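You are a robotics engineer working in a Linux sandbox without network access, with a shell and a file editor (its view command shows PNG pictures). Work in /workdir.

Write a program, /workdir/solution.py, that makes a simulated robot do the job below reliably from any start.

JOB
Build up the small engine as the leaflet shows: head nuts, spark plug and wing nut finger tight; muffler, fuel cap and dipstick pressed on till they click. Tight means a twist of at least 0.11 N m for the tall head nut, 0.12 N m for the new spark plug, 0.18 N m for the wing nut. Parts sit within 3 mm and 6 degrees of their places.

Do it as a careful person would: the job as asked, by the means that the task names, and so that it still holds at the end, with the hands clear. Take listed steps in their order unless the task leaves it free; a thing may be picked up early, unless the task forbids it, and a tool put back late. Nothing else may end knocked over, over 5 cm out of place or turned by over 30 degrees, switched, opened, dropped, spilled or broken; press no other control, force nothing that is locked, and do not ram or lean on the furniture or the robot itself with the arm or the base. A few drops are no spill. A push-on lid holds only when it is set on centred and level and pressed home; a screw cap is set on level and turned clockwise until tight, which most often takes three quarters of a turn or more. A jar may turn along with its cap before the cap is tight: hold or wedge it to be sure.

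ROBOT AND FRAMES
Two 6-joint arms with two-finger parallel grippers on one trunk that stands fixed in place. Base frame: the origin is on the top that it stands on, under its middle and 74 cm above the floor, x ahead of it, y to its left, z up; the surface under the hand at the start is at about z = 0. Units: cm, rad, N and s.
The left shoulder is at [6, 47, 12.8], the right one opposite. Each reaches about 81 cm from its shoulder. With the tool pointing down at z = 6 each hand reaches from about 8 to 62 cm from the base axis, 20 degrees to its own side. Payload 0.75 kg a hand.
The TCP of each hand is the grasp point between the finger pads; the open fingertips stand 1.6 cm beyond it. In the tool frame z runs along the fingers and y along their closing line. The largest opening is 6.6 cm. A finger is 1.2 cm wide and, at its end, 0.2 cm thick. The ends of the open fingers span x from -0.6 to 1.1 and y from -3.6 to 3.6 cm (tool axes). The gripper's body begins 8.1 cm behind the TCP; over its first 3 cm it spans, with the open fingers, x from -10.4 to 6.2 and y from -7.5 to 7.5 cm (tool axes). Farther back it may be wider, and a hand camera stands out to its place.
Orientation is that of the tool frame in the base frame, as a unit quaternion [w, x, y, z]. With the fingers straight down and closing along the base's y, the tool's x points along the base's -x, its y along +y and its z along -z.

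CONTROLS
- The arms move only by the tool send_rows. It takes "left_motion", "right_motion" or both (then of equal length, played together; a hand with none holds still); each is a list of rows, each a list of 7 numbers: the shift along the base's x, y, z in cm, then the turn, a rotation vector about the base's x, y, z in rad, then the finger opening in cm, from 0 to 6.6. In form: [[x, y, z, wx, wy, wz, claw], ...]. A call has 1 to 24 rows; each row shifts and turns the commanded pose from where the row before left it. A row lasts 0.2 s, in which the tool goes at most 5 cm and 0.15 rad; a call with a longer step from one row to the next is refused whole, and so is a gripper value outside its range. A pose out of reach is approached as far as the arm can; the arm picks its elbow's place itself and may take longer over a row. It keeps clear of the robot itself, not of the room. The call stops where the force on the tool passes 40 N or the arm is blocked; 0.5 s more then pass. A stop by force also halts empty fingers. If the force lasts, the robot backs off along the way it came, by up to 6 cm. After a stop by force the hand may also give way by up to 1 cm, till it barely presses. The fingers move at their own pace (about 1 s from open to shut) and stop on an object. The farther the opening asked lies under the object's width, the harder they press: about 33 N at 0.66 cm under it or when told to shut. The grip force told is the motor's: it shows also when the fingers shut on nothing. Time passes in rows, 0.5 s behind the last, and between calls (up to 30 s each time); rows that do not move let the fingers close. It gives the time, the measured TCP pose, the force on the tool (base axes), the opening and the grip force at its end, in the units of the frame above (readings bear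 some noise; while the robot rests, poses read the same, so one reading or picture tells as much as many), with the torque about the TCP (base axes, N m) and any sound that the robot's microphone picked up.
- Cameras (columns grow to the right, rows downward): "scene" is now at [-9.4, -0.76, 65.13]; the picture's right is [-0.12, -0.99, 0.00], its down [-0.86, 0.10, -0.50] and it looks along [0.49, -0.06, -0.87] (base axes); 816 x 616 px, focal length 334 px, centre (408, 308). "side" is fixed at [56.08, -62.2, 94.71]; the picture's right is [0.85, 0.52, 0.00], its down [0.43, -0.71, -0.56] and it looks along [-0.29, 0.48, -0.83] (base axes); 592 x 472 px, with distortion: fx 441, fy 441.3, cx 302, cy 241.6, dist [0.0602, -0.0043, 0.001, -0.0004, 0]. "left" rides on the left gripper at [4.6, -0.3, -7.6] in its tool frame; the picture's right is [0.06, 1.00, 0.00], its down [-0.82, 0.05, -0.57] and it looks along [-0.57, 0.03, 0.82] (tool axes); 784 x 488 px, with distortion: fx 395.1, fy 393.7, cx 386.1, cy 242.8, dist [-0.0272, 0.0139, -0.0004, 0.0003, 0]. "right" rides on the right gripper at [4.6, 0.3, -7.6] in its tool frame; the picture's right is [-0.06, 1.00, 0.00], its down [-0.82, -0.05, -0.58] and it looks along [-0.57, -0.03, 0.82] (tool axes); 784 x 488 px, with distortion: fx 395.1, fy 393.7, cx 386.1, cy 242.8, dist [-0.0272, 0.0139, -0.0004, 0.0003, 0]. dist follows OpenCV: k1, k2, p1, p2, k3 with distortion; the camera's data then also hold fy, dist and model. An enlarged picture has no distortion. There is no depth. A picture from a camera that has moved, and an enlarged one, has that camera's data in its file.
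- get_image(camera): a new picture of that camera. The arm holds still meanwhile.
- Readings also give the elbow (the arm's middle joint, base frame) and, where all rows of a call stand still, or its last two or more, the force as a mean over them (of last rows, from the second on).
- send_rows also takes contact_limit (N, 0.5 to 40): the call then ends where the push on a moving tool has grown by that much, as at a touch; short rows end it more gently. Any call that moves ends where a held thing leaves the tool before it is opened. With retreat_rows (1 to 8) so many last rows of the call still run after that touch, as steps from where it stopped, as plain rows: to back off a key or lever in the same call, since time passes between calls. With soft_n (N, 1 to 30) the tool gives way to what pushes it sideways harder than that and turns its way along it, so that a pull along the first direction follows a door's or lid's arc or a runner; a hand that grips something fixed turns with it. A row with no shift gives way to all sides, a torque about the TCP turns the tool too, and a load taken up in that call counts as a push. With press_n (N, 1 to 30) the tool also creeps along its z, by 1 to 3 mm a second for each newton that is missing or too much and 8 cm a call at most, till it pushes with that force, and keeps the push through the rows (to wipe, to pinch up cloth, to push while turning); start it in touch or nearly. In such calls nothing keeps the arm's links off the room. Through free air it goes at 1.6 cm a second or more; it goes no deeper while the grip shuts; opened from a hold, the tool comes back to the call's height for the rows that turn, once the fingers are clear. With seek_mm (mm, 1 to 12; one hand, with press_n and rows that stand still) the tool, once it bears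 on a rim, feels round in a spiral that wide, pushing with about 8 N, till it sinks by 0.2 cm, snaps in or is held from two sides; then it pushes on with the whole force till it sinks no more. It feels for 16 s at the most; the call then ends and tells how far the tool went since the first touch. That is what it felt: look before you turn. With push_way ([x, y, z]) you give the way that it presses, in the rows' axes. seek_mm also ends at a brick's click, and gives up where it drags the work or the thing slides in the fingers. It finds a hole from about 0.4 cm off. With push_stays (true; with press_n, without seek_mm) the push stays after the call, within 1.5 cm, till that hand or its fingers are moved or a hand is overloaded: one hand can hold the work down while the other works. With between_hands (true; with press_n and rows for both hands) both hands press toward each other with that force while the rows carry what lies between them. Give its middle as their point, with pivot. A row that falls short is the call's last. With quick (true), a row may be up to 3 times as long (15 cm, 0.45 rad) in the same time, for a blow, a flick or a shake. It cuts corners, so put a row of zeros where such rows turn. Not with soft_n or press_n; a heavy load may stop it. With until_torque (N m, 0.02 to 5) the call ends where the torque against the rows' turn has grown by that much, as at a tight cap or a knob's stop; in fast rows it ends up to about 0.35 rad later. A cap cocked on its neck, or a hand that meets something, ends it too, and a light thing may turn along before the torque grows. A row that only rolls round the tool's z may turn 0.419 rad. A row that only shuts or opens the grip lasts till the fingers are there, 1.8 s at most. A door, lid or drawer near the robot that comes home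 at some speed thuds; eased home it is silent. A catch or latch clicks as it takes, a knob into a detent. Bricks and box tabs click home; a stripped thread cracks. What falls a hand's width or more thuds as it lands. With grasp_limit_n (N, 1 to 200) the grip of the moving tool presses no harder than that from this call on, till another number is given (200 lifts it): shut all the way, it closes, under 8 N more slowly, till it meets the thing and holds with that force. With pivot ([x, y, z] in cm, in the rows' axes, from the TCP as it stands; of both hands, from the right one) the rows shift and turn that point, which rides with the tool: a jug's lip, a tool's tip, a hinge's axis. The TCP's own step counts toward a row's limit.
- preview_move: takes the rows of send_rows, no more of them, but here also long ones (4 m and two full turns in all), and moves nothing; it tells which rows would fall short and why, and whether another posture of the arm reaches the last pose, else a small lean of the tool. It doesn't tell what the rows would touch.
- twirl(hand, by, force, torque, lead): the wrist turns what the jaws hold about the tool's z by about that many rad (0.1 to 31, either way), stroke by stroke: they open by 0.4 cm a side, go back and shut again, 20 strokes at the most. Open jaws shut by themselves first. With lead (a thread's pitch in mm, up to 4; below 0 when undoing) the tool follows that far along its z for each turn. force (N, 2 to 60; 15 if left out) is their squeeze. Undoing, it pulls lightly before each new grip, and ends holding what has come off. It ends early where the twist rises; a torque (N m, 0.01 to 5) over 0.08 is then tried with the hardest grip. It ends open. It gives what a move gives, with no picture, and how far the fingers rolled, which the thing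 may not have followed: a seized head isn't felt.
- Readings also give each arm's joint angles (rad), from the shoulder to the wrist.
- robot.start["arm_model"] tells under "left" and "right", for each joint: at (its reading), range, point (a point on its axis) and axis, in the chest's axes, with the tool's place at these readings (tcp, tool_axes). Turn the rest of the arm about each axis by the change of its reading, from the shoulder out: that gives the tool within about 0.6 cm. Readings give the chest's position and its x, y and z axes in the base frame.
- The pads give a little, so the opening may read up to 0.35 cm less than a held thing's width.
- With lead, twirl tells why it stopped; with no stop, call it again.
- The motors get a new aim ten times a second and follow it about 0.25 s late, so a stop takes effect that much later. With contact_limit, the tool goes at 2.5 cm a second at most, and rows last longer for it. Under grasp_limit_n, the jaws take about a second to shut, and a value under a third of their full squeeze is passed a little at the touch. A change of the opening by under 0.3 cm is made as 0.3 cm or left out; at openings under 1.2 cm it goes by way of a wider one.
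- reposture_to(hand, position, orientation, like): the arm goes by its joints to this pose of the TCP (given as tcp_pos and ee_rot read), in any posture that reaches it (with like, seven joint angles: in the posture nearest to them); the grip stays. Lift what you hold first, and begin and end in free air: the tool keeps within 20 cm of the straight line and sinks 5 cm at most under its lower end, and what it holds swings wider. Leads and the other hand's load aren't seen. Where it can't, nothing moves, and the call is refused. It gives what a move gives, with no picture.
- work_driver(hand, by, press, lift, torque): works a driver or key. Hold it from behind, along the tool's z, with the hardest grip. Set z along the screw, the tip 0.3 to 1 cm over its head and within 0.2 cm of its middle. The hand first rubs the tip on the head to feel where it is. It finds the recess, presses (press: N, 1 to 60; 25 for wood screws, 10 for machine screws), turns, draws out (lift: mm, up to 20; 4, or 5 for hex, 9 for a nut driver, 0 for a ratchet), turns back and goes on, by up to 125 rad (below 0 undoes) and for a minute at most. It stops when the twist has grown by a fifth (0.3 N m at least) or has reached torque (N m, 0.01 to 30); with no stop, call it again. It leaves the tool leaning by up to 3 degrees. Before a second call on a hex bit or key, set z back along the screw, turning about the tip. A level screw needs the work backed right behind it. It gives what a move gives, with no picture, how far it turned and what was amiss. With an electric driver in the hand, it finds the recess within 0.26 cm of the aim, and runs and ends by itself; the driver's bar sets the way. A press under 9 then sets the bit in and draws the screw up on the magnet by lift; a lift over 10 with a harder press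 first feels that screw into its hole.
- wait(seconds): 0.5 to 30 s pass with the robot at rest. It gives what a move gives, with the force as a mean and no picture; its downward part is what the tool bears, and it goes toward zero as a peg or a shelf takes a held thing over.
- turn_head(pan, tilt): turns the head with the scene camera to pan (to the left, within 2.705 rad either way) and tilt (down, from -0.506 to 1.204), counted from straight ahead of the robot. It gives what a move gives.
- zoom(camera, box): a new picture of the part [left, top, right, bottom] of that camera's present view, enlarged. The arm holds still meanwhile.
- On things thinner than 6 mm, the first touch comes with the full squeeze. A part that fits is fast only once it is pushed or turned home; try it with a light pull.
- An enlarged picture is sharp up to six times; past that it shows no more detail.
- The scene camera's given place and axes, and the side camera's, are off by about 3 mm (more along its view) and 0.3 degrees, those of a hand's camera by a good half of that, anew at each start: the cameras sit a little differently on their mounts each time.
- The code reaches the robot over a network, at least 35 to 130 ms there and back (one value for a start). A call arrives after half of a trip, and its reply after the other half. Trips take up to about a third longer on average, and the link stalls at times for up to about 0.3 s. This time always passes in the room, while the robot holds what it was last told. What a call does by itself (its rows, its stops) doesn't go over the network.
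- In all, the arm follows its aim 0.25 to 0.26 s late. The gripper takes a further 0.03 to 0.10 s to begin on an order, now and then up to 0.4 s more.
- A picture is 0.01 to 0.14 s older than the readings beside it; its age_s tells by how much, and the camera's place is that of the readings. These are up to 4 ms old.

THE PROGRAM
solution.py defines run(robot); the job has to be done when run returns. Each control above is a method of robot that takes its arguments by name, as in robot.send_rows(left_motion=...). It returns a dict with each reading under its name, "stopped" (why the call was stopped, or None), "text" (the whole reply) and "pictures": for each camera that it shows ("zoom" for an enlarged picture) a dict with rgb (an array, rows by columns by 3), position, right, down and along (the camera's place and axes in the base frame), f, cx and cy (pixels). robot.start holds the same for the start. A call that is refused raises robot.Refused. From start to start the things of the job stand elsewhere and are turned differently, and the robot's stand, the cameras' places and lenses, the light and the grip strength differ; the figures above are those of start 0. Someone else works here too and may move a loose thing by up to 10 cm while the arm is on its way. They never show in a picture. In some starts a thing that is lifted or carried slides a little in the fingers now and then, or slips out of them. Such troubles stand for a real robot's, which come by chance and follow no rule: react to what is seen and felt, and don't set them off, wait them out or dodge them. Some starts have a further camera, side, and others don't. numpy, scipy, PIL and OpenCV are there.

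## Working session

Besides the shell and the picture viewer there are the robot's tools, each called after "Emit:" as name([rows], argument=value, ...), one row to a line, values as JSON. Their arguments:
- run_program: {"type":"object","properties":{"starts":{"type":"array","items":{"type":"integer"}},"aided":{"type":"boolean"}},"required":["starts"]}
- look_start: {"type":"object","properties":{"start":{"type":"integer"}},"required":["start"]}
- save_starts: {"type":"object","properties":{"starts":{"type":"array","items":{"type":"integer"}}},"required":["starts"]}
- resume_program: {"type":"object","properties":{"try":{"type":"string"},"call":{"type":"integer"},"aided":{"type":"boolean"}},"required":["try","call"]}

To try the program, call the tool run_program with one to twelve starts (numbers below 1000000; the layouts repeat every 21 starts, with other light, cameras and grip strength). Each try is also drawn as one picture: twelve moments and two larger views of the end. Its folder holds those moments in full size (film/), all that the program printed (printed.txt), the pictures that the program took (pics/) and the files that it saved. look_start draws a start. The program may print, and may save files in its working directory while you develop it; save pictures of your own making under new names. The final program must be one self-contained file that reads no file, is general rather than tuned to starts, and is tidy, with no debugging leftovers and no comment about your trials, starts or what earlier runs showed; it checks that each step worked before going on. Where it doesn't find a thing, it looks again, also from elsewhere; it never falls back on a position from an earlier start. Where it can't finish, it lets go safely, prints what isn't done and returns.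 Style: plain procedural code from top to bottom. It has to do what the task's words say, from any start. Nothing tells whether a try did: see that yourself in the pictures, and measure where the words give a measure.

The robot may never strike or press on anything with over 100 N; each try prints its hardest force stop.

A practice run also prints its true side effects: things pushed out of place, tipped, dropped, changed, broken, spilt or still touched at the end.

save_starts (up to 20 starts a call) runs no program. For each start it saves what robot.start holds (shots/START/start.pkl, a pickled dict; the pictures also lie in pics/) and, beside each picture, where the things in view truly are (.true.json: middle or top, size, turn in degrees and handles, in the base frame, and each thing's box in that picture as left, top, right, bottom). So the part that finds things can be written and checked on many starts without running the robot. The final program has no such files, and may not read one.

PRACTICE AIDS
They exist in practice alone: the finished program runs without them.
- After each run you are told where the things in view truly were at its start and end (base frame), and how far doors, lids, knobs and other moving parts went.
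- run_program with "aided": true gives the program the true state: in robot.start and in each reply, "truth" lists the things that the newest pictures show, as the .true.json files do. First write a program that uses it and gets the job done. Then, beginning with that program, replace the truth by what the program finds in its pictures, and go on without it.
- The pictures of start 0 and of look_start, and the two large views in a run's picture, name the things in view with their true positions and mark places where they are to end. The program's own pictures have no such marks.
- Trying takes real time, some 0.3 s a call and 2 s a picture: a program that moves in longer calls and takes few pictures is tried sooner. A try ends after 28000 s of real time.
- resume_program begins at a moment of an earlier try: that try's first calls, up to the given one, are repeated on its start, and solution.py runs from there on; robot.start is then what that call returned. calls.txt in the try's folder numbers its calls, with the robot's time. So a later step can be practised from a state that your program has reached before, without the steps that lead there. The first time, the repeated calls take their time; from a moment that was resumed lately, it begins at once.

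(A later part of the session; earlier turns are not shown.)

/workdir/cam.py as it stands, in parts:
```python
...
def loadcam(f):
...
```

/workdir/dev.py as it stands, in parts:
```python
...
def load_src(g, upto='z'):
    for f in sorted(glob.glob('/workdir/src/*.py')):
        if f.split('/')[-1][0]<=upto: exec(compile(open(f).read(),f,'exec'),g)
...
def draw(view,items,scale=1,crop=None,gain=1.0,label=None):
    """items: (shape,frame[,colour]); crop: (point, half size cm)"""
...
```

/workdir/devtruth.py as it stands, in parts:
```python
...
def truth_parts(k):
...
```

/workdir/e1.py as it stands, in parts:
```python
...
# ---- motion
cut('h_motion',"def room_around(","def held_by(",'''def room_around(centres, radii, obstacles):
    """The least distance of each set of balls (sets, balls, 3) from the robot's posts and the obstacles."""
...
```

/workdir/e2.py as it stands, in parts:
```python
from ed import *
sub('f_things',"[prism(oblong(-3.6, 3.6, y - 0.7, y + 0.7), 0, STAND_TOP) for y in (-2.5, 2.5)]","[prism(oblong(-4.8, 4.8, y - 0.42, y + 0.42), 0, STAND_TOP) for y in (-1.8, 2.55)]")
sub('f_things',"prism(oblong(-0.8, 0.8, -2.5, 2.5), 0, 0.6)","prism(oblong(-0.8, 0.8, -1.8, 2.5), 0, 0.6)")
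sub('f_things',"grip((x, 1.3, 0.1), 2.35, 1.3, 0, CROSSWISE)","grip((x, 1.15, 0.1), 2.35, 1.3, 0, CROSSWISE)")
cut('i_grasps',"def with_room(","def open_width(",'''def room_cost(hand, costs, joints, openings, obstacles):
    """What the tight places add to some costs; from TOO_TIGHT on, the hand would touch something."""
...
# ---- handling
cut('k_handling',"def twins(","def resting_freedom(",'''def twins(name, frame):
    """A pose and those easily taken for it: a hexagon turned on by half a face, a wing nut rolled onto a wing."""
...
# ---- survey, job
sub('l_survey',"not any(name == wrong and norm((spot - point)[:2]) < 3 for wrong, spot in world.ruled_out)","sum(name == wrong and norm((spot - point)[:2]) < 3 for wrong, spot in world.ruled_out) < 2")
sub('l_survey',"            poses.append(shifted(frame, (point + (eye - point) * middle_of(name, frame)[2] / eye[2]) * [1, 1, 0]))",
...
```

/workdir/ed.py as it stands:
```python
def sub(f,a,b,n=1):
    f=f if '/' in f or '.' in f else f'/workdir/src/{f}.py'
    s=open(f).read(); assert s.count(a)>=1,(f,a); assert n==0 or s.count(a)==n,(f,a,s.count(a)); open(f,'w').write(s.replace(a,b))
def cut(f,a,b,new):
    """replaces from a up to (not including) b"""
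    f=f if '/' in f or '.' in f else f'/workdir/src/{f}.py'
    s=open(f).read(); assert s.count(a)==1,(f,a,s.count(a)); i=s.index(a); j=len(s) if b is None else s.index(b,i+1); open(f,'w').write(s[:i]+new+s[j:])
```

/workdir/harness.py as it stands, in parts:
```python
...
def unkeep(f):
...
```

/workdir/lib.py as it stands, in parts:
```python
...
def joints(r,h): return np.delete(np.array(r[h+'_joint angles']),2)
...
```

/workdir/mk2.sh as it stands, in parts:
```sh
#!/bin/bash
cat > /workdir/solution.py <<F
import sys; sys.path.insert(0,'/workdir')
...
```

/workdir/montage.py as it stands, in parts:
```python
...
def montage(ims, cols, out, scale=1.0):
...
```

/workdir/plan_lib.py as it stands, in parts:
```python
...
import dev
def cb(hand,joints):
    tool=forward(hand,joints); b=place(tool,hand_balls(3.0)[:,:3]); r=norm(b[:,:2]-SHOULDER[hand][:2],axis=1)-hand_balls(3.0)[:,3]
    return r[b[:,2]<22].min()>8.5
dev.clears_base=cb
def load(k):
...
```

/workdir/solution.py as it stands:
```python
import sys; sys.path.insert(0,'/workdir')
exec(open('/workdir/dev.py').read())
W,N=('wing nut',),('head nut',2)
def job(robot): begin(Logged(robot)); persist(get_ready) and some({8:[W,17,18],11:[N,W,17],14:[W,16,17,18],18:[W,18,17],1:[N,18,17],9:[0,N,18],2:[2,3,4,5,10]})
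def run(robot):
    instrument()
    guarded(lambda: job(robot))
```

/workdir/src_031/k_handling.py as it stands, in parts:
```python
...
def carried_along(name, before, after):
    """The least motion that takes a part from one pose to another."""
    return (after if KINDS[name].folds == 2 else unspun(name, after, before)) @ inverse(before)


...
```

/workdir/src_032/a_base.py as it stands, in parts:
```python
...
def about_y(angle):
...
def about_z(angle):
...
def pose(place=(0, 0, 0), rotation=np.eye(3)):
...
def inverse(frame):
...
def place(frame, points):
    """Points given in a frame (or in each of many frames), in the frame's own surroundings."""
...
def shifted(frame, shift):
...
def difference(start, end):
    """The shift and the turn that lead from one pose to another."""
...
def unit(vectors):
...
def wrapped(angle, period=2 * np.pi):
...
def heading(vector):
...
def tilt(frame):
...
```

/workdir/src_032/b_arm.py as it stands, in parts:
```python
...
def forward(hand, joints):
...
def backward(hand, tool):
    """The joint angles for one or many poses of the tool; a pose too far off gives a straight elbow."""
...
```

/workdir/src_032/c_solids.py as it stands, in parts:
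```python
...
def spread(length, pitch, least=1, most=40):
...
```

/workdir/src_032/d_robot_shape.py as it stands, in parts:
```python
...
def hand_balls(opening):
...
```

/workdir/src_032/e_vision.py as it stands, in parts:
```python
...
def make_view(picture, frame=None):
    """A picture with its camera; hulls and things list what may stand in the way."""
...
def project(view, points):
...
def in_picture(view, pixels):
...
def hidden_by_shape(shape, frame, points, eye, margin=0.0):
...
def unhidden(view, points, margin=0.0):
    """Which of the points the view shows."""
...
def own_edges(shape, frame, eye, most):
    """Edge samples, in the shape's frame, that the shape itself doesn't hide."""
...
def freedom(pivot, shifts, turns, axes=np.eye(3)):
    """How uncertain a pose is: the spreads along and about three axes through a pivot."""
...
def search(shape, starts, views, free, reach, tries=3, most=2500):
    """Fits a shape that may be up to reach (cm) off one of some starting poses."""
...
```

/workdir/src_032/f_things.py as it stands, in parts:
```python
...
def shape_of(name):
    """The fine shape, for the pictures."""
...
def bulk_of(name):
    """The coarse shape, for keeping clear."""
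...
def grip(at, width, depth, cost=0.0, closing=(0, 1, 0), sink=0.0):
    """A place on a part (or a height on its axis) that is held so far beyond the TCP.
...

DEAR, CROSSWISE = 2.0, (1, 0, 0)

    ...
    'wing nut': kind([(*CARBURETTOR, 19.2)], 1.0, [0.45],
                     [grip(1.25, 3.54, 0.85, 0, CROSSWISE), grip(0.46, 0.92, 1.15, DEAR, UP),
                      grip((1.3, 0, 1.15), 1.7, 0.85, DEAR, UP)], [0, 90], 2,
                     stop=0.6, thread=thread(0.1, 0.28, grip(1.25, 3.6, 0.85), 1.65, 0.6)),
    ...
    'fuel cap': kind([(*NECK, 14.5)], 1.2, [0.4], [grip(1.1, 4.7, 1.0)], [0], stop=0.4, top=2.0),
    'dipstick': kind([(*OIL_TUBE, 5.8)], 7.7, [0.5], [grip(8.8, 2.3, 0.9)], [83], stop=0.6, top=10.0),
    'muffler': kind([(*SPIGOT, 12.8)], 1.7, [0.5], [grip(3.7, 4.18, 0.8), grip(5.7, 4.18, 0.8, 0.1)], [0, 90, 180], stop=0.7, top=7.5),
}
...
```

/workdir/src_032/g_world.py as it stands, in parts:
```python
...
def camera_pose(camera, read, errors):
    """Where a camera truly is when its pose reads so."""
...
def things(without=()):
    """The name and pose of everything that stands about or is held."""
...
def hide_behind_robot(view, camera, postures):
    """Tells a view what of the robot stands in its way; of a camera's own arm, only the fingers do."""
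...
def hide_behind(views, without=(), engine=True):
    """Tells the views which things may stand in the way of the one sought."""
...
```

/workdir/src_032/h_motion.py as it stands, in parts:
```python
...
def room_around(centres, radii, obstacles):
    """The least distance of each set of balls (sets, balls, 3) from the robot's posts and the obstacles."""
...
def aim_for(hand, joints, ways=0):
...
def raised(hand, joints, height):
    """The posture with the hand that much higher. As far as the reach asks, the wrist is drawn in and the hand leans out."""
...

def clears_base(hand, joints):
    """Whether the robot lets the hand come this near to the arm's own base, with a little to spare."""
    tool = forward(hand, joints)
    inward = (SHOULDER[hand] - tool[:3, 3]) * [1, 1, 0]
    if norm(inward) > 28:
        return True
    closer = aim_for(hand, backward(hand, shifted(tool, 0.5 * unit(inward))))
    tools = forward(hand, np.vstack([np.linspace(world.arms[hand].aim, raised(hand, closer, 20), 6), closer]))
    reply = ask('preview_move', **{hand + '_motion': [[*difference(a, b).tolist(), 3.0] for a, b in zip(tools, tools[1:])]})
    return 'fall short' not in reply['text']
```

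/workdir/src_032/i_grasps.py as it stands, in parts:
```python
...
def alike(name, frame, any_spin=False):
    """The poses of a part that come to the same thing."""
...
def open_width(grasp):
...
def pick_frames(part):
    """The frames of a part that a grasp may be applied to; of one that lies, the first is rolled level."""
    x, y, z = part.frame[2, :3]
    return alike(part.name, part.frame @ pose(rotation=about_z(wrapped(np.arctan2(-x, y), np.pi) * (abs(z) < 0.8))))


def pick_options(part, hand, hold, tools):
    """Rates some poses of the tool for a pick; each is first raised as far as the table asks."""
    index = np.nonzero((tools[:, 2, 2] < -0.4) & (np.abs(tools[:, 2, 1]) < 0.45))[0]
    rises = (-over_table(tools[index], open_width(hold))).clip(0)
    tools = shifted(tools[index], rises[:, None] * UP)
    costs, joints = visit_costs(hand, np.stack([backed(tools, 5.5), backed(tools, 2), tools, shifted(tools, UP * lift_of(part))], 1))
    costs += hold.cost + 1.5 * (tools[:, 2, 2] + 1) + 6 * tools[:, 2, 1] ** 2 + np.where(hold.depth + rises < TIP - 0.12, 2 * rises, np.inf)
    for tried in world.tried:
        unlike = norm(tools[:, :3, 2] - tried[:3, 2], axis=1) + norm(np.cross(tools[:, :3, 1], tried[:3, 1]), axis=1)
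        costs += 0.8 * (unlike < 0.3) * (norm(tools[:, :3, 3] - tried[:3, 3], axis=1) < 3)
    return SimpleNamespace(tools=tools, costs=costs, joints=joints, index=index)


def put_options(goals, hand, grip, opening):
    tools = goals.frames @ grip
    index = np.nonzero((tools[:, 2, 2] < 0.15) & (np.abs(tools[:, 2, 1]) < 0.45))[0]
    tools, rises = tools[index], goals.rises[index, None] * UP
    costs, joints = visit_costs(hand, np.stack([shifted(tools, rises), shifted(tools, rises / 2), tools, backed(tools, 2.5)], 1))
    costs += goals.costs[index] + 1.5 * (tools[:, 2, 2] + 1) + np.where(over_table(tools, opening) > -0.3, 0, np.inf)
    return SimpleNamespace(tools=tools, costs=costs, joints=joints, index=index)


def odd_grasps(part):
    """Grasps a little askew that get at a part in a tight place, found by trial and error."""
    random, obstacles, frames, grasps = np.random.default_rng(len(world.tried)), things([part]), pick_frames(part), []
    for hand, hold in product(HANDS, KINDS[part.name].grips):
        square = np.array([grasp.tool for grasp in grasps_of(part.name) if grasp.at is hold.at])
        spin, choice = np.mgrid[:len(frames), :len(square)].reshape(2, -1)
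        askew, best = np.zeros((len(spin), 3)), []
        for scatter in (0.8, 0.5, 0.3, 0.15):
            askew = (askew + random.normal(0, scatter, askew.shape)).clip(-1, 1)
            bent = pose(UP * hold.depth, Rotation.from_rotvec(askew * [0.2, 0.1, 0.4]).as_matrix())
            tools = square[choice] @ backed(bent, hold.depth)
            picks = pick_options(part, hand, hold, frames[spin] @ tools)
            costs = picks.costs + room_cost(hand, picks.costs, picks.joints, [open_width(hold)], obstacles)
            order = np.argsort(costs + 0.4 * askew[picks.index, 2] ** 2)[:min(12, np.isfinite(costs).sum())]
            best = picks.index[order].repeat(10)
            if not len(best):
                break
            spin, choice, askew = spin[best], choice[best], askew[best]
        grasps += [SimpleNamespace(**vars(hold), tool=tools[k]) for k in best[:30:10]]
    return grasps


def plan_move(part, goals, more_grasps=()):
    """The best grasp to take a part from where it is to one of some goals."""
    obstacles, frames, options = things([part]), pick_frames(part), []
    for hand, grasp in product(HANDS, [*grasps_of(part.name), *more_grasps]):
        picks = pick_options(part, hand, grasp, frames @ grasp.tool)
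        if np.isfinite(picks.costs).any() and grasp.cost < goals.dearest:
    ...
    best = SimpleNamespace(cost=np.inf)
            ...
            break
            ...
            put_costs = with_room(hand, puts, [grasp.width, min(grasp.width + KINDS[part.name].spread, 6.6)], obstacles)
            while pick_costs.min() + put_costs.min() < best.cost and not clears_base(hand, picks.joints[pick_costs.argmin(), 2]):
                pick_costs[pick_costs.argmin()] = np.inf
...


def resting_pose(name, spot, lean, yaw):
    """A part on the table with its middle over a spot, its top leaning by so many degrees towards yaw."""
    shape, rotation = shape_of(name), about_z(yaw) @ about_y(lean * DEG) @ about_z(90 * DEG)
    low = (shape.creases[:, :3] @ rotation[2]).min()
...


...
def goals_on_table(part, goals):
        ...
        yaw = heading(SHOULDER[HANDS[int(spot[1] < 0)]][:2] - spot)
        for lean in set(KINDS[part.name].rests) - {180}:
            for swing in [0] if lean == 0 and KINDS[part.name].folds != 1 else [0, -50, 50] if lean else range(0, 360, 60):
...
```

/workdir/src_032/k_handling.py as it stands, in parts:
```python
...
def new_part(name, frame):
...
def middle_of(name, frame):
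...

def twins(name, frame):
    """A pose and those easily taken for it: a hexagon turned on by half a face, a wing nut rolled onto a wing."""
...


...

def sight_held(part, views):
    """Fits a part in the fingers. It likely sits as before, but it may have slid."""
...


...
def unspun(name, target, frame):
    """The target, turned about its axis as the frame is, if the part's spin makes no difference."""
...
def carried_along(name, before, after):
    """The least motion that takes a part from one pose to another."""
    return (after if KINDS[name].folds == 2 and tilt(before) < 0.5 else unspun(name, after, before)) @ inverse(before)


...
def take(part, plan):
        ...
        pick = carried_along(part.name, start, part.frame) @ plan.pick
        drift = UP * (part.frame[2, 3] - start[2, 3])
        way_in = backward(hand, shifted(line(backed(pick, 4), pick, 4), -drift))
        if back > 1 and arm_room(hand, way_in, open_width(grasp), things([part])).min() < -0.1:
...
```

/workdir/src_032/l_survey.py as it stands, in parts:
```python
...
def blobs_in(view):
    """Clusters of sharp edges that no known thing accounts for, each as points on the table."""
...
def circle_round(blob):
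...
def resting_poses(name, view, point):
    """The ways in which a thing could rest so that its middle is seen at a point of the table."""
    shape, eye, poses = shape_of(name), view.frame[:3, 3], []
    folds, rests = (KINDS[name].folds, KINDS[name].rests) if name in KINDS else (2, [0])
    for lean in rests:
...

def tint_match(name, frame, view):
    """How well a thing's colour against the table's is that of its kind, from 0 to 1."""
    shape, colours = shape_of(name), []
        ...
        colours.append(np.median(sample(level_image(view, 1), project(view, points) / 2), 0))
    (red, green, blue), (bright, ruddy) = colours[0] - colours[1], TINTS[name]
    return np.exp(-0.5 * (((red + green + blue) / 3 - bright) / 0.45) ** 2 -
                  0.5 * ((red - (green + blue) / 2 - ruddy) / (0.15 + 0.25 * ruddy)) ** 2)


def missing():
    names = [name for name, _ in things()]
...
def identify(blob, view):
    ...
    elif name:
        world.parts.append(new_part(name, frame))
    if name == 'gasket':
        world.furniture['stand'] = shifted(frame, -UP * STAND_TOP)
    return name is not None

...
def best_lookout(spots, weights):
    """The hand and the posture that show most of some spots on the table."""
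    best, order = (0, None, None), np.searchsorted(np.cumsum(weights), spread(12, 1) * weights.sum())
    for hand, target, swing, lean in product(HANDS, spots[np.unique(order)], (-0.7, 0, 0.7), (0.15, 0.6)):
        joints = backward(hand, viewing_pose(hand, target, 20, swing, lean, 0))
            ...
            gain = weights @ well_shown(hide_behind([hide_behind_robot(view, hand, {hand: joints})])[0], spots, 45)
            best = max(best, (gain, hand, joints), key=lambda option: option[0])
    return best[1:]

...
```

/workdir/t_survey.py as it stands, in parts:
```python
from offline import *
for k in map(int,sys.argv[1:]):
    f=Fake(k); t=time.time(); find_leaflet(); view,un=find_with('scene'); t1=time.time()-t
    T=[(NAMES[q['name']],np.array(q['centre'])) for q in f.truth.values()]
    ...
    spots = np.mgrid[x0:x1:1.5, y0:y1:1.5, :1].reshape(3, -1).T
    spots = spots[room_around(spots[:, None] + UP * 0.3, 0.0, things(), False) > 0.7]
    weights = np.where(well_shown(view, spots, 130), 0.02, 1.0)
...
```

View /workdir/v/a.png

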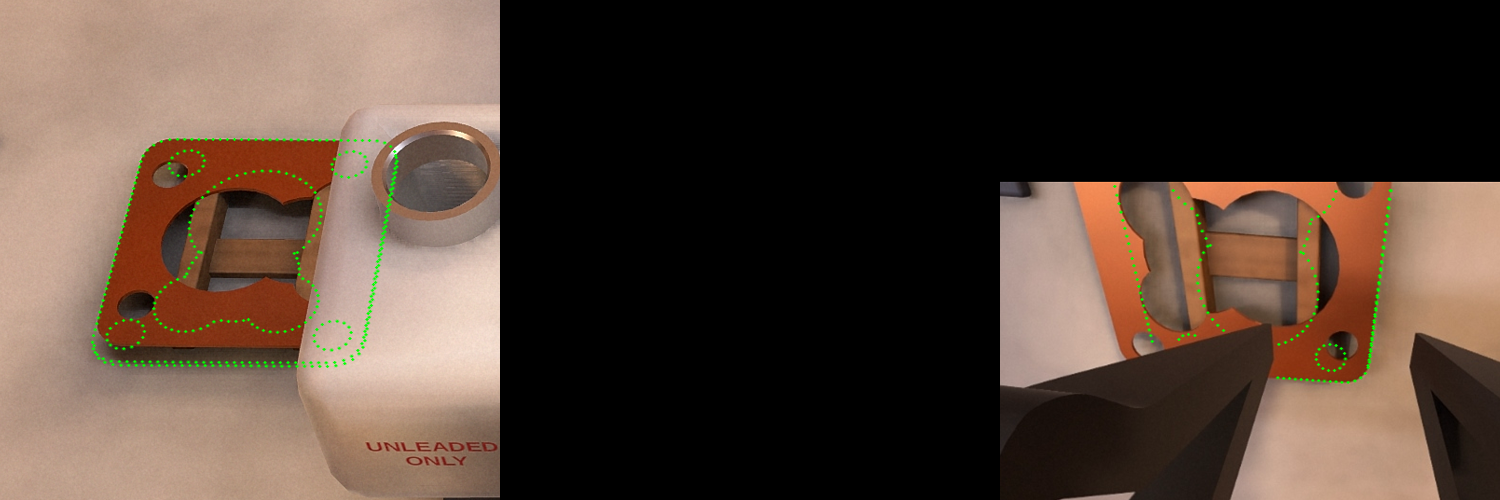

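```bash
cd /workdir && python3 - <<'E'
from ed import *
cut('k_handling','def twins(','def sight_held(','''def folds_of(name):
    return KINDS[name].folds if name in KINDS else 2


def twins(name, frame):
    """A pose and, of a hexagon, the one turned on by half a face."""
    return [frame @ spin for spin in SPINS[:1 + 2 * (folds_of(name) == 6):2]]


def lookalikes(name, frame):
    """Ways to rest that are easily taken for this one: a plate turned by quarters or off its stand, a wing nut tipped over."""
    if folds_of(name) == 1:
        steps = (0, STAND_TOP * np.sign(STAND_TOP / 2 - frame[2, 3]))[:1 + (name == 'gasket')]
        return [shifted(frame @ spin, UP * step) for step in steps for spin in SPINS[::6]][1:]
    if folds_of(name) == 2 and tilt(frame) > 0.5:
        spot, yaw = middle_of(name, frame)[:2], heading(frame[:3, 2])
        return [resting_pose(name, spot, lean, yaw, spin) for lean, spin in ((90, 0), (90, 20), (90, -20), (117, 0))]
    return []


def resting_freedom(name, frame, reach, height=0.15):
    lying = tilt(frame) > 0.5
    turns = [0.1 if lying and folds_of(name) == 2 else 0.012, 0.012, min(0.3 * reach, 0.2) * bool(lying or folds_of(name))]
    return freedom(middle_of(name, frame), [reach, reach, height], turns, about_z(heading(frame[:3, 2])))


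def sight_part(part, start, views, reach):
    """Fits a part that stands about in some views, the newest first; tells whether it is there."""
    hide_behind(views, [part])
    results = [search(shape_of(part.name), twins(part.name, frame), views, resting_freedom(part.name, frame, reach * 0.6), reach)
               for frame in [start, *lookalikes(part.name, start)]]
    result = max(results, key=lambda found: found.score + 0.03 * (found is results[0]))
    if result.score < 0.4 or result.count <= 20:
        return False
    part.frame = result.frame
    note_stand(part)
    return True


def note_stand(part):
    if part.name == 'gasket' and abs(part.frame[2, 3] - STAND_TOP) < 0.6:
        world.furniture['stand'] = shifted(part.frame, -UP * part.frame[2, 3])


''')
sub('k_handling',"return (after if KINDS[name].folds == 2 and tilt(before) < 0.5 else unspun(name, after, before)) @ inverse(before)","return (after if KINDS[name].folds == 2 else unspun(name, after, before)) @ inverse(before)")
sub('k_handling','''        drift = UP * (part.frame[2, 3] - start[2, 3])
''','''        drift = UP * (middle_of(part.name, part.frame) - middle_of(part.name, start))
        if norm(difference(plan.pick, pick)[3:]) > 0.2 or norm(drift) > 0.8:
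            world.tried.pop()
            return False
''')
sub('i_grasps','''def resting_pose(name, spot, lean, yaw):''','''def resting_pose(name, spot, lean, yaw, spin=0):''')
sub('i_grasps','about_y(lean * DEG) @ about_z(90 * DEG)','about_y(lean * DEG) @ about_z((90 + spin) * DEG)')
sub('i_grasps','''    """The frames of a part that a grasp may be applied to; of one that lies, the first is rolled level."""
    x, y, z = part.frame[2, :3]
    return alike(part.name, part.frame @ pose(rotation=about_z(wrapped(np.arctan2(-x, y), np.pi) * (abs(z) < 0.8))))''',
'''    """The frames of a part that a grasp may be applied to; of a roundish one that lies, the first is rolled level."""
    x, y, z = part.frame[2, :3]
    level = wrapped(np.arctan2(-x, y), np.pi) * (abs(z) < 0.8 and KINDS[part.name].folds != 2)
    return alike(part.name, part.frame @ pose(rotation=about_z(level)))''')
sub('i_grasps',"(tools[:, 2, 2] < 0.15) & (np.abs(tools[:, 2, 1]) < 0.45)","(tools[:, 2, 2] < 0.15) & (np.abs(tools[:, 2, 1]) < 0.5)")
sub('i_grasps',"TIP - 0.12, 2 * rises","TIP - 0.08, 2 * rises")
sub('i_grasps',"grasps += [SimpleNamespace(**vars(hold), tool=tools[k]) for k in best[:30:10]]",
"grasps += [SimpleNamespace(**{**vars(hold), 'cost': hold.cost + 0.8 * bend ** 2}, tool=tools[k])\n                   for k, bend in zip(best[:30:10], askew[:30:10, 2])]")
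sub('i_grasps',"set(KINDS[part.name].rests) - {180}","[lean for lean in KINDS[part.name].rests if lean < 100]")
sub('i_grasps',"not clears_base(hand, picks.joints[pick_costs.argmin(), 2])","not clears_base(hand, picks.joints[pick_costs.argmin()], open_width(grasp))")
cut('h_motion','def clears_base(',None,'''def clears_base(hand, path, opening):
    """Whether the robot lets the hand come as near to the arm's own base as in these postures, with a little to spare."""
    tools = forward(hand, path)
    inward = (SHOULDER[hand] - tools[:, :3, 3]) * [1, 1, 0]
    if norm(inward, axis=1).min() > 30:
        return True
    closer = [aim_for(hand, joints) for joints in backward(hand, shifted(tools, 0.5 * unit(inward)))]
    tools = forward(hand, np.vstack([np.linspace(world.arms[hand].aim, raised(hand, closer[0], 20), 6), closer]))
    rows = [[*difference(a, b).tolist(), min(opening + 0.5, 6.6)] for a, b in zip(tools, tools[1:])]
    return 'fall short' not in ask('preview_move', **{hand + '_motion': rows})['text']
''')
sub('f_things','DEAR, CROSSWISE = 2.0,','DEAR, CROSSWISE = 1.0,')
sub('f_things','''[grip(1.25, 3.54, 0.85, 0, CROSSWISE), grip(0.46, 0.92, 1.15, DEAR, UP),
                      grip((1.3, 0, 1.15), 1.7, 0.85, DEAR, UP)], [0, 90], 2,''','''[grip(1.25, 3.54, 1.15, 0, CROSSWISE), grip((0, 0.45, 0.46), 0.92, 1.25, DEAR, UP)], [0, 90, 117], 2,''')
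sub('f_things',"[83], stop=0.6,","[83], stop=0.25,")
sub('f_things',"[0, 90, 180], stop=0.7,","[0, 90, 180], stop=0.25,")
cut('l_survey',"    folds, rests = (KINDS","def tint_match",'''    for lean in KINDS[name].rests if name in KINDS else [0]:
        period = 2 * np.pi if lean % 180 else 2 * np.pi / folds_of(name) if folds_of(name) else 0.01
        spins = (0, 20, -20) if lean == 90 and folds_of(name) == 2 else (0,)
        for yaw, spin in product(period * spread(period * shape.size, 0.45, 1, 48), spins):
            frame = shifted(resting_pose(name, np.zeros(2), lean, yaw, spin), UP * STAND_TOP * (name == 'gasket'))
            poses.append(shifted(frame, (point + (eye - point) * middle_of(name, frame)[2] / eye[2]) * [1, 1, 0]))
    return poses


''')
sub('l_survey','''        world.parts.append(new_part(name, frame))
    if name == 'gasket':
        world.furniture['stand'] = shifted(frame, -UP * STAND_TOP)
''','''        world.parts.append(new_part(name, frame))
        note_stand(world.parts[-1])
''')
sub('plan_lib.py','''def cb(hand,joints):
    tool=forward(hand,joints); b=place(tool,hand_balls(3.0)[:,:3]); r=norm(b[:,:2]-SHOULDER[hand][:2],axis=1)-hand_balls(3.0)[:,3]
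    return r[b[:,2]<22].min()>8.5''','''def cb(hand,joints,op):
    tool=forward(hand,joints); b=place(tool,hand_balls(3.0)[:,:3]); r=norm(b[...,:2]-SHOULDER[hand][:2],axis=-1)-hand_balls(3.0)[:,3]
    return r[b[...,2]<22].min()>8.5''')
E
grep -n "stop" src/k_handling.py src/m_job.py; ls runs/032_start18/views | tr '\n' ' '; grep -n "blob\|found with\|survey" runs/032_start18/log.txt | head -60
```

```text
src/k_handling.py:191:            if height_over(part, seat) > max(height, kind.stop) + min(0.35, (kind.entry - kind.stop) / 2):
src/k_handling.py:194:            return shifted(seat, UP * kind.stop)
src/k_handling.py:253:    if ask('send_rows', **{hand + '_motion': rows}, **limits)['stopped']:
src/k_handling.py:309:    height = kind.stop if first > kind.stop - 0.25 else first
src/k_handling.py:344:        if world.clicked or reply['stopped'] or tool_now(hand)[2, 3] < tool[2, 3] - height - (0.8 if kind.stop else 0):
src/m_job.py:51:    if height > kind.stop + 0.35 and not kind.top:
src/m_job.py:55:    if kind.top and (not world.clicked if kind.stop else height > 0.2):
src/m_job.py:57:    if kind.top and kind.stop and not world.clicked:
0071_survey.pkl 0075_survey.pkl 0078_survey.pkl 0092_survey.pkl 0096_survey.pkl 0103_survey.pkl 0108_survey.pkl 0120_survey.pkl 0123_survey.pkl 0129_survey.pkl 0165_survey.pkl 0167_survey.pkl 0179_survey.pkl 0186_survey.pkl 0195_survey.pkl 0197_survey.pkl 0206_survey.pkl 0222_survey.pkl 0225_survey.pkl 0232_survey.pkl 0271_survey.pkl 0273_survey.pkl 0287_survey.pkl 0294_survey.pkl 0303_survey.pkl 0308_survey.pkl 0315_survey.pkl 0331_survey.pkl 0334_survey.pkl 0336_survey.pkl 0373_survey.pkl 0375_survey.pkl 0388_survey.pkl 0392_survey.pkl 0402_survey.pkl 0407_survey.pkl 0410_survey.pkl 0423_survey.pkl 0432_survey.pkl 0437_survey.pkl 0479_survey.pkl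 0494_survey.pkl 0498_survey.pkl 0503_survey.pkl 0510_survey.pkl 0513_survey.pkl 0515_survey.pkl 0528_survey.pkl 0534_survey.pkl 0546_survey.pkl 0585_survey.pkl 0587_survey.pkl 0598_survey.pkl 0602_survey.pkl 0605_survey.pkl 0608_survey.pkl 0630_survey.pkl 0640_survey.pkl 0657_survey.pkl 0672_survey.pkl 0717_survey.pkl 0719_survey.pkl 0732_survey.pkl 0742_survey.pkl 0749_survey.pkl 0756_survey.pkl 0766_survey.pkl 0770_survey.pkl 0772_survey.pkl 0779_survey.pkl 0818_survey.pkl 0831_survey.pkl 0835_survey.pkl 0841_survey.pkl 0848_survey.pkl 0851_survey.pkl 0855_survey.pkl 0867_survey.pkl 0876_survey.pkl 0888_survey.pkl 0925_survey.pkl 0927_survey.pkl 0939_survey.pkl 0944_survey.pkl 0953_survey.pkl 0956_survey.pkl 0960_survey.pkl 0970_survey.pkl 0981_survey.pkl 0989_survey.pkl 14:[62|70s]  found with scene missing ['wing nut']
15:[65|104s]   blob left [ 47. -29.] 326 None
16:[65|104s]   blob left [ 36. -22.] 97 None
17:[71|104s]  found with left missing ['wing nut']
18:[74|108s]   blob left [ 46. -38.] 547 None
19:[75|108s]  found with left missing ['wing nut']
20:[78|116s]  found with right missing ['wing nut']
21:[82|123s]   blob left [35. 30.] 227 None
22:[83|123s]   blob left [41.  5.] 256 None
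23:[84|123s]   blob left [48. 32.] 34 None
24:[85|123s]   blob left [26. 24.] 58 None
25:[87|123s]   blob left [14. 29.] 47 None
26:[88|123s]   blob left [55. 36.] 34 None
27:[92|123s]  found with left missing ['wing nut']
28:[96|134s]  found with right missing ['wing nut']
29:[99|138s]   blob right [55. 24.] 73 None
30:[103|138s]  found with right missing ['wing nut']
31:[106|142s]   blob right [50. 21.] 82 None
32:[106|142s]   blob right [53. 24.] 39 None
33:[108|142s]  found with right missing ['wing nut']
34:[112|152s]   blob left [ 28. -56.] 716 None
35:[113|152s]   blob left [  4. -35.] 389 None
36:[114|152s]   blob left [ 10. -17.] 74 None
37:[115|152s]   blob left [17.  3.] 76 None
38:[115|152s]   blob left [23.  4.] 64 None
39:[116|152s]   blob left [13. -9.] 98 None
40:[118|152s]   blob left [  0. -26.] 110 None
41:[119|152s]   blob left [ 25. -34.] 79 None
42:[120|152s]   blob left [ 15. -41.] 137 None
43:[120|152s]  found with left missing ['wing nut']
44:[123|164s]  found with left missing ['wing nut']
45:[129|170s]  found with right missing ['wing nut']
46:[129|170s] survey: head[12 14] dipstick[ 44 -35] spark plug[ 44 -31] intake valve[ 38 -45] head nut[ 33 -23] gasket[49 26] element[ 10 -20] muffler[33 32] fuel cap[24 25] pan[17  0] lid[ 26 -37] strainer[13 31] exhaust valve[ 27 -16] head nut[ 32 -44] head nut[ 13 -10] head nut[18 -7] dowel sleeve[ 7 31] dowel sleeve[52 36]
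47:[129|170s] == checkpoint survey
49:[159|173s]  found with scene missing ['wing nut']
50:[162|203s]   blob right [47. 22.] 164 None
51:[163|203s]   blob right [35. 32.] 85 None
52:[165|203s]  found with right missing ['wing nut']
53:[167|209s]  found with right missing ['wing nut']
54:[171|215s]   blob left [59.  9.] 96 None
55:[174|215s]   blob left [45. 29.] 31 None
56:[179|215s]  found with left missing ['wing nut']
57:[186|224s]  found with right missing ['wing nut']
58:[189|229s]   blob right [ 2. 37.] 109 None
59:[191|229s]   blob right [ 8. 36.] 39 None
60:[195|229s]  found with right missing ['wing nut']
61:[197|236s]  found with right missing ['wing nut']
62:[201|242s]   blob left [ 47. -36.] 688 None
63:[202|242s]   blob left [53. 22.] 37 None
64:[206|242s]  found with left missing ['wing nut']
65:[209|246s]   blob left [33. 33.] 207 None
66:[209|246s]   blob left [39. 29.] 37 None
67:[210|246s]   blob left [ 12. -28.] 132 None
68:[210|246s]   blob left [20. -5.] 129 None
69:[210|246s]   blob left [ 15. -13.] 65 None
70:[212|246s]   blob left [45. 28.] 52 None
71:[213|246s]   blob left [26. 24.] 42 None
72:[216|246s]   blob left [14. 29.] 38 None
73:[218|246s]   blob left [42. -1.] 33 None
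74:[222|246s]  found with left missing ['wing nut']
```

```bash
cd /workdir && rm -f v/a.png; cat > t_18.py <<'E'
from plan_lib import *
W=pickle.load(open(sorted(glob.glob('runs/032_start18/ck_*.pkl'),key=lambda f:int(f.split('_')[-1][:-4]))[0],'rb')); vars(world).update(W)
n,F=[t for t in truth_parts(18) if t[0]=='wing nut'][0]; m=middle_of(n,F); print(m,tilt(F)/DEG)
ims=[]
for f in sorted(glob.glob('runs/032_start18/views/*'))[:30]:
    v=unkeep(f)['views'][0]; hide_behind([v]); px=project(v,m)
    if in_picture(v,px) and place(inverse(v.frame),m)[2]>0:
        print(f,v.camera,px.round(),'dist',norm(m-v.frame[:3,3]).round(),[unhidden(v,m[None],g)[0] for g in (0,.5,1.2)])
        if len(ims)<7: ims.append(draw(v,[],crop=(m,8,360),label=f[-15:-11]))
for f in sorted(glob.glob('runs/032_start18/pics/*_scene.png'))[2:4]:
    v=make_view(loadcam(f[:-4])); v.frame=camera_pose('scene',v.frame,world.errors); ims.append(draw(v,[],crop=(m,12,360),label=f[-13:]))
montage(ims[-8:],4,'v/a.png')
E
python3 t_18.py
```

```text
[  5.5 -35.    0.8] 90.0
runs/032_start18/views/0071_survey.pkl left [ 64. 389.] dist 74.0 [np.False_, np.False_, np.False_]
runs/032_start18/views/0092_survey.pkl left [164. 291.] dist 90.0 [np.False_, np.False_, np.False_]
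runs/032_start18/views/0120_survey.pkl left [362. 285.] dist 64.0 [np.True_, np.True_, np.True_]
runs/032_start18/views/0222_survey.pkl left [266. 305.] dist 88.0 [np.False_, np.False_, np.False_]
runs/032_start18/views/0331_survey.pkl left [266. 305.] dist 88.0 [np.False_, np.False_, np.False_]
```

View /workdir/v/a.png

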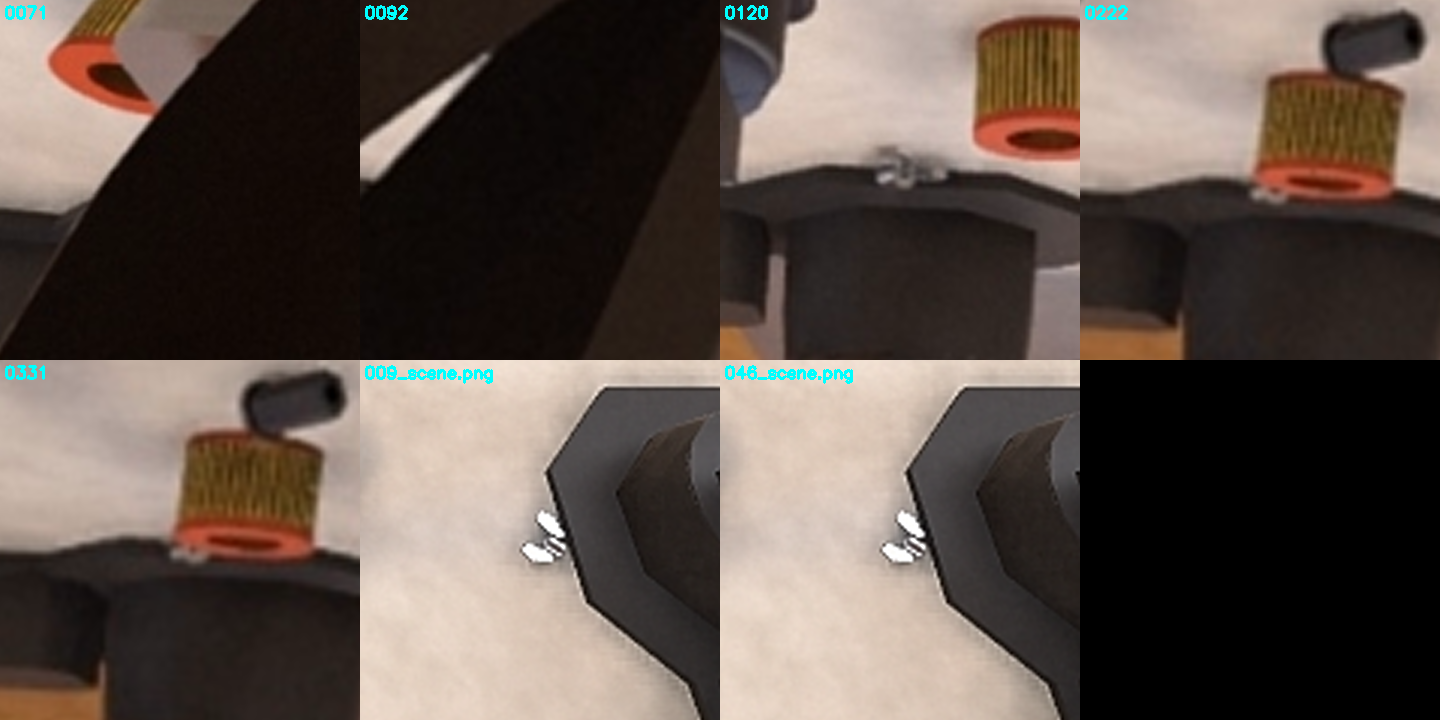

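```bash
cd /workdir && rm -f v/a.png; cat > t_18.py <<'E'
from plan_lib import *
W=pickle.load(open(sorted(glob.glob('runs/032_start18/ck_*.pkl'),key=lambda f:int(f.split('_')[-1][:-4]))[0],'rb')); vars(world).update(W)
n,F=[t for t in truth_parts(18) if t[0]=='wing nut'][0]; m=middle_of(n,F); print(m,tilt(F)/DEG)
ims=[]
for f in sorted(glob.glob('runs/032_start18/pics/0[4-6]*_zoom.png')):
    c=loadcam(f[:-4])
    if c['position'][2]<60: continue
    v=make_view(c); v.frame=camera_pose('scene',v.frame,world.errors); v.camera='scene'
    if not in_picture(v,project(v,m)): continue
    hide_behind_robot(v,'scene',{h:REST_POSTURE for h in HANDS})
    for b in blobs_in(v):
        c,r=circle_round(b); print(f,c,r,len(b))
        if norm(c-m)<3:
            sh=shape_of(n); st=resting_poses(n,v,c); reach=max(abs(r-sh.size),1)+.3
            R=search(sh,st,[v],resting_freedom(n,st[-1],reach,.04),reach,3,500)
            print('  ',R.score,R.count,len(own_edges(sh,R.frame,v.frame[:3,3],500)),hidden_by_shape(bulk_of(n),R.frame,b,v.frame[:3,3],.3).mean(),tint_match(n,R.frame,v),middle_of(n,R.frame),tilt(R.frame)/DEG)
            im=draw(v,[(sh,R.frame)],crop=(m,5,500)); ims+=[im,draw(v,[],crop=(m,5,500))]
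montage(ims[-4:],4,'v/a.png')
(x0, y0), (x1, y1) = world.table
spots = np.mgrid[x0:x1:1.5, y0:y1:1.5, :1].reshape(3, -1).T
spots = spots[room_around(spots[:, None] + UP * 0.3, 0.0, things()) > 0.7]
w=np.where(norm(spots-m,axis=1)<2,4,1e-4); print(w.sum(),best_lookout(spots,w))
E
python3 t_18.py
```

```text
[  5.5 -35.    0.8] 90.0
runs/032_start18/pics/065_zoom.png [  5.7 -34.8   0. ] 2.1095023109728994 99
   0.6264290085223674 230 247 0.8181818181818182 0.49860975 [  5.48 -35.32   0.74] 90.32619580226455
16.258499999999998 (None, None)
```

View /workdir/v/a.png

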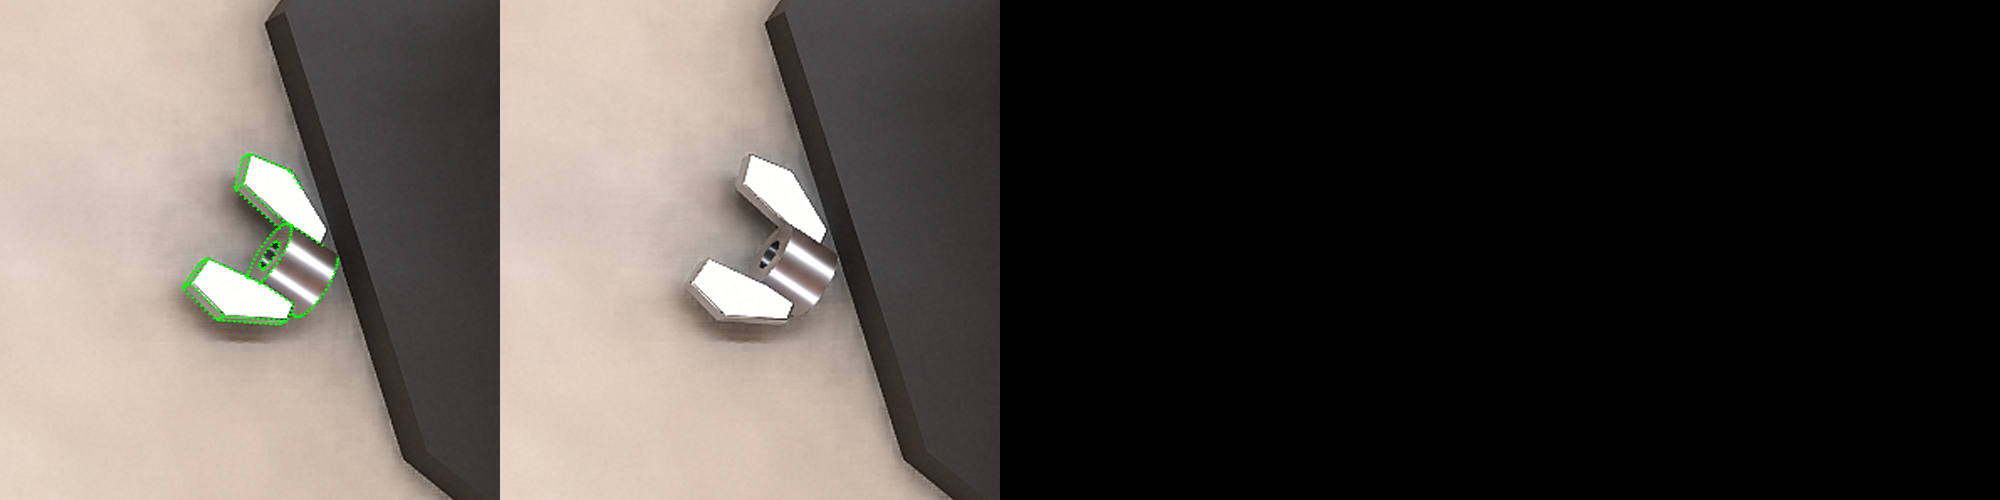

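```bash
cd /workdir && python3 - <<'E'
from ed import *
cut('l_survey',"    (red, green, blue), (bright, ruddy)","def missing(",'''    (red, green, blue), (bright, ruddy) = colours[0] - colours[1], TINTS[name]
    brighter, redder = (red + green + blue) / 3 - bright, red - (green + blue) / 2 - ruddy
    return np.exp(-0.5 * (brighter / (1.0 if brighter > 0 else 0.45)) ** 2 - 0.5 * (redder / (0.15 + 0.25 * ruddy)) ** 2)


''')
sub('l_survey','''    """How well a thing's colour against the table's is that of its kind, from 0 to 1."""''','''    """How well a thing's colour against the table's is that of its kind, from 0 to 1; a glint may make it brighter."""''')
sub('l_survey',"(-0.7, 0, 0.7), (0.15, 0.6))","(-0.7, 0, 0.7), (-0.3, 0.15, 0.6))")
sub('l_survey',"            best = max(best, (gain, hand, joints), key=lambda option: option[0])\n    return best[1:]","            if gain > best[0] and clears_base(hand, joints[None], 6.6):\n                best = gain, hand, joints\n    return best[1:]")
sub('t_survey.py',"things(), False)","things())")
sub('t_survey.py',"from offline import *","from offline import *\nimport dev\ndev.clears_base=lambda *a: True")
E
python3 t_18.py; (python3 t_survey.py 0 1 2 3 4 > /tmp/s1 2>&1 &  python3 t_survey.py 5 6 7 8 9 > /tmp/s2 2>&1; wait; cat /tmp/s1 /tmp/s2)
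```

```text
[  5.5 -35.    0.8] 90.0
runs/032_start18/pics/065_zoom.png [  5.7 -34.8   0. ] 2.1095023109728994 99
   0.6264290085223674 230 247 0.8181818181818182 0.5852924 [  5.48 -35.32   0.74] 90.32619580226455
16.258499999999998 ('right', array([ 1.65, -0.48,  2.15,  0.  ,  1.78,  0.  ]))
0 21s 28 pics 16 missing ['exhaust valve', 'pan', 'fuel cap'] extra ('dipstick', array([ 44., -37.])) ('muffler', array([48., 41.])) off [ 0.2   0.38 -0.02] [0.13 0.13 0.09] unexpl [[35.0, 23.0], [53.0, 6.0]] left [38. 19. 20.] 0s
1 26s 23 pics 17 missing ['head nut'] extra ('dipstick', array([ 46., -39.])) ('fuel cap', array([18., 17.])) off [ 0.15 -0.13 -0.02] [0.14 0.14 0.1 ] unexpl [[52.0, 24.0], [52.0, -19.0]] right [ 46. -19.  19.] 0s
2 29s 28 pics 17 missing ['dowel sleeve', 'gasket'] extra ('dipstick', array([ 46., -26.])) ('fuel cap', array([26., 41.])) off [-0.    0.32 -0.01] [0.23 0.12 0.09] unexpl [[42.0, 26.0], [45.0, 42.0]] left [43. 19. 20.] 0s
3 29s 24 pics 17 missing ['head nut', 'fuel cap'] extra ('muffler', array([42., 40.])) ('dipstick', array([ 46., -36.])) off [-0.23 -0.5  -0.02] [0.16 0.15 0.09] unexpl [[41.0, 39.0], [3.0, 36.0], [49.0, 13.0], [43.0, -7.0]] left [42. 21. 19.] 0s
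4 30s 24 pics 17 missing ['head nut'] extra ('dowel sleeve', array([34., 27.])) ('dipstick', array([ 47., -29.])) ('muffler', array([55., 26.])) ('fuel cap', array([31., 45.])) off [ 0.13 -0.16 -0.03] [0.2  0.17 0.08] unexpl [[52.0, -10.0], [54.0, 25.0], [23.0, 8.0], [47.0, -3.0], [50.0, 19.0]] right [ 47. -16.  14.] 0s
5 23s 26 pics 18 missing ['intake valve'] extra ('dipstick', array([ 36., -42.])) ('muffler', array([27., 21.])) ('fuel cap', array([58.,  2.])) off [ 0.11  0.25 -0.02] [0.1  0.11 0.09] unexpl [[23.0, -6.0]] left [47. 11. 19.] 0s
6 29s 26 pics 17 missing ['exhaust valve', 'head nut'] extra ('muffler', array([24., 39.])) ('dipstick', array([ 41., -34.])) ('fuel cap', array([46., 18.])) off [-0.25  0.2  -0.02] [0.08 0.09 0.08] unexpl [[11.0, 32.0], [47.0, -12.0]] left [37. 15. 20.] 0s
7 28s 26 pics 15 missing ['dowel sleeve', 'head nut', 'element', 'fuel cap'] extra ('dipstick', array([ 37., -30.])) ('muffler', array([12., 29.])) off [-0.13  0.31 -0.02] [0.28 0.13 0.1 ] unexpl [[49.0, -13.0], [54.0, -1.0]] left [44. 27. 19.] 0s
8 30s 24 pics 15 missing ['exhaust valve', 'head nut', 'element', 'wing nut'] extra ('dipstick', array([ 44., -47.])) ('muffler', array([47., 39.])) ('fuel cap', array([9., 3.])) off [-0.56 -0.12 -0.01] [0.16 0.12 0.09] unexpl [[44.0, 37.0], [21.0, -58.0], [3.0, 37.0], [45.0, -2.0]] left [44.  6. 19.] 0s
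9 28s 18 pics 19 missing [] extra ('dipstick', array([ 45., -28.])) ('muffler', array([31., 32.])) ('fuel cap', array([40., 41.])) off [-0.34  0.05 -0.02] [0.09 0.09 0.09] unexpl [] left [42. 20. 20.] 0s
```

```bash
cd /workdir && python3 - <<'E'
from ed import *
sub('l_survey','''    return np.exp(-0.5 * (brighter / (1.0 if brighter > 0 else 0.45)) ** 2 - 0.5 * (redder / (0.15 + 0.25 * ruddy)) ** 2)''',
'''    glint = max(brighter, 0)
    return np.exp(-0.5 * (brighter / (0.45 + glint)) ** 2 - 0.5 * (redder / (0.15 + 0.25 * ruddy + 0.25 * glint)) ** 2)''')
E
python3 t_18.py; cat > build.py <<'E'
"""Concatenates src into the self-contained program."""
import glob,re,sys
s=''.join(open(f).read().strip('\n')+'\n\n\n' for f in sorted(glob.glob('/workdir/src/*.py'))).rstrip()+'\n'
s=re.sub(r'\n{4,}','\n\n\n',s)
open(sys.argv[1] if len(sys.argv)>1 else '/workdir/solution.py','w').write(s)
E
python3 build.py /tmp/sol.py; python3 -m pyflakes /tmp/sol.py 2>&1 | head; (python3 t_plan.py 1 8 9 11 > /tmp/s1 2>&1 &  python3 t_plan.py 14 18 2 13 > /tmp/s2 2>&1; wait; cat /tmp/s1 /tmp/s2)
```

```text
[  5.5 -35.    0.8] 90.0
runs/032_start18/pics/065_zoom.png [  5.7 -34.8   0. ] 2.1095023109728994 99
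   0.6264290085223674 230 247 0.8181818181818182 0.7224655 [  5.48 -35.32   0.74] 90.32619580226455
16.258499999999998 ('right', array([ 1.65, -0.48,  2.15,  0.  ,  1.78,  0.  ]))
python3.13: No module named pyflakes
start 1 engine [32.2 -2.7]
  head nut at [48.  -6.6] rel [15.8 -4. ] direct inf via 2.2 (3s)
  head nut at [42.3 -5.4] rel [10.1 -2.8] direct inf via 4.9 (5s)
  muffler at [55.1 25.4] rel [22.9 28.1] direct inf via 2.2 (6s)
start 8 engine [31.4 -7.5]
  exhaust valve at [48.1 -5.1] rel [16.7  2.5] direct 5.3 via 2.1 (20s)
  wing nut at [ 35.1 -20.5] rel [  3.7 -12.9] direct inf via 3.8 (5s)
  muffler at [46.7 38.6] rel [15.3 46.2] direct inf via 1.8 (7s)
start 9 engine [31.8  2.4]
  intake valve at [20.2  2.4] rel [-11.6  -0. ] direct inf via 4.3 (41s)
  exhaust valve at [ 43.3 -38.6] rel [ 11.5 -41. ] direct 4.6 via 1.9 (37s)
  head nut at [22.  -0.6] rel [-9.8 -3. ] direct 4.0 via 4.1 (8s)
  muffler at [31.1 32.2] rel [-0.7 29.8] direct inf via 2.0 (6s)
start 11 engine [32.2  2.2]
  intake valve at [ 38.8 -31.7] rel [  6.6 -33.9] direct 4.2 via 2.8 (9s)
  head nut at [ 39.5 -11.2] rel [  7.3 -13.4] direct inf via 3.2 (3s)
  wing nut at [ 33.9 -10.2] rel [  1.7 -12.3] direct inf via 4.1 (3s)
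start 14 engine [32.2  2.1]
  head nut at [20.6  6.6] rel [-11.6   4.5] direct inf via 3.4 (5s)
  head nut at [49.4 -4.5] rel [17.2 -6.6] direct inf via 2.6 (4s)
  wing nut at [22.4 -7.8] rel [-9.8 -9.9] direct inf via 3.6 (4s)
  muffler at [38.1 53.1] rel [ 5.9 51. ] direct inf via 2.0 (7s)
start 18 engine [31.9  2.2]
  wing nut at [  5.5 -35.3] rel [-26.5 -37.5] direct inf via inf (3s)
start 2 engine [32.   2.7]
  exhaust valve at [  5.5 -31.8] rel [-26.5 -34.6] direct 5.3 via 2.2 (25s)
  dowel sleeve at [41.4  1.6] rel [ 9.4 -1.2] direct inf via 3.9 (29s)
  head at [52.8  3.9] rel [20.8  1.2] direct inf via 1.1 (1s)
start 13 engine [32.   2.5]
  exhaust valve at [ 40.7 -20.6] rel [  8.7 -23.1] direct 4.7 via 2.8 (40s)
  pan at [47.7  9.9] rel [15.6  7.4] direct inf via inf (1s)
```

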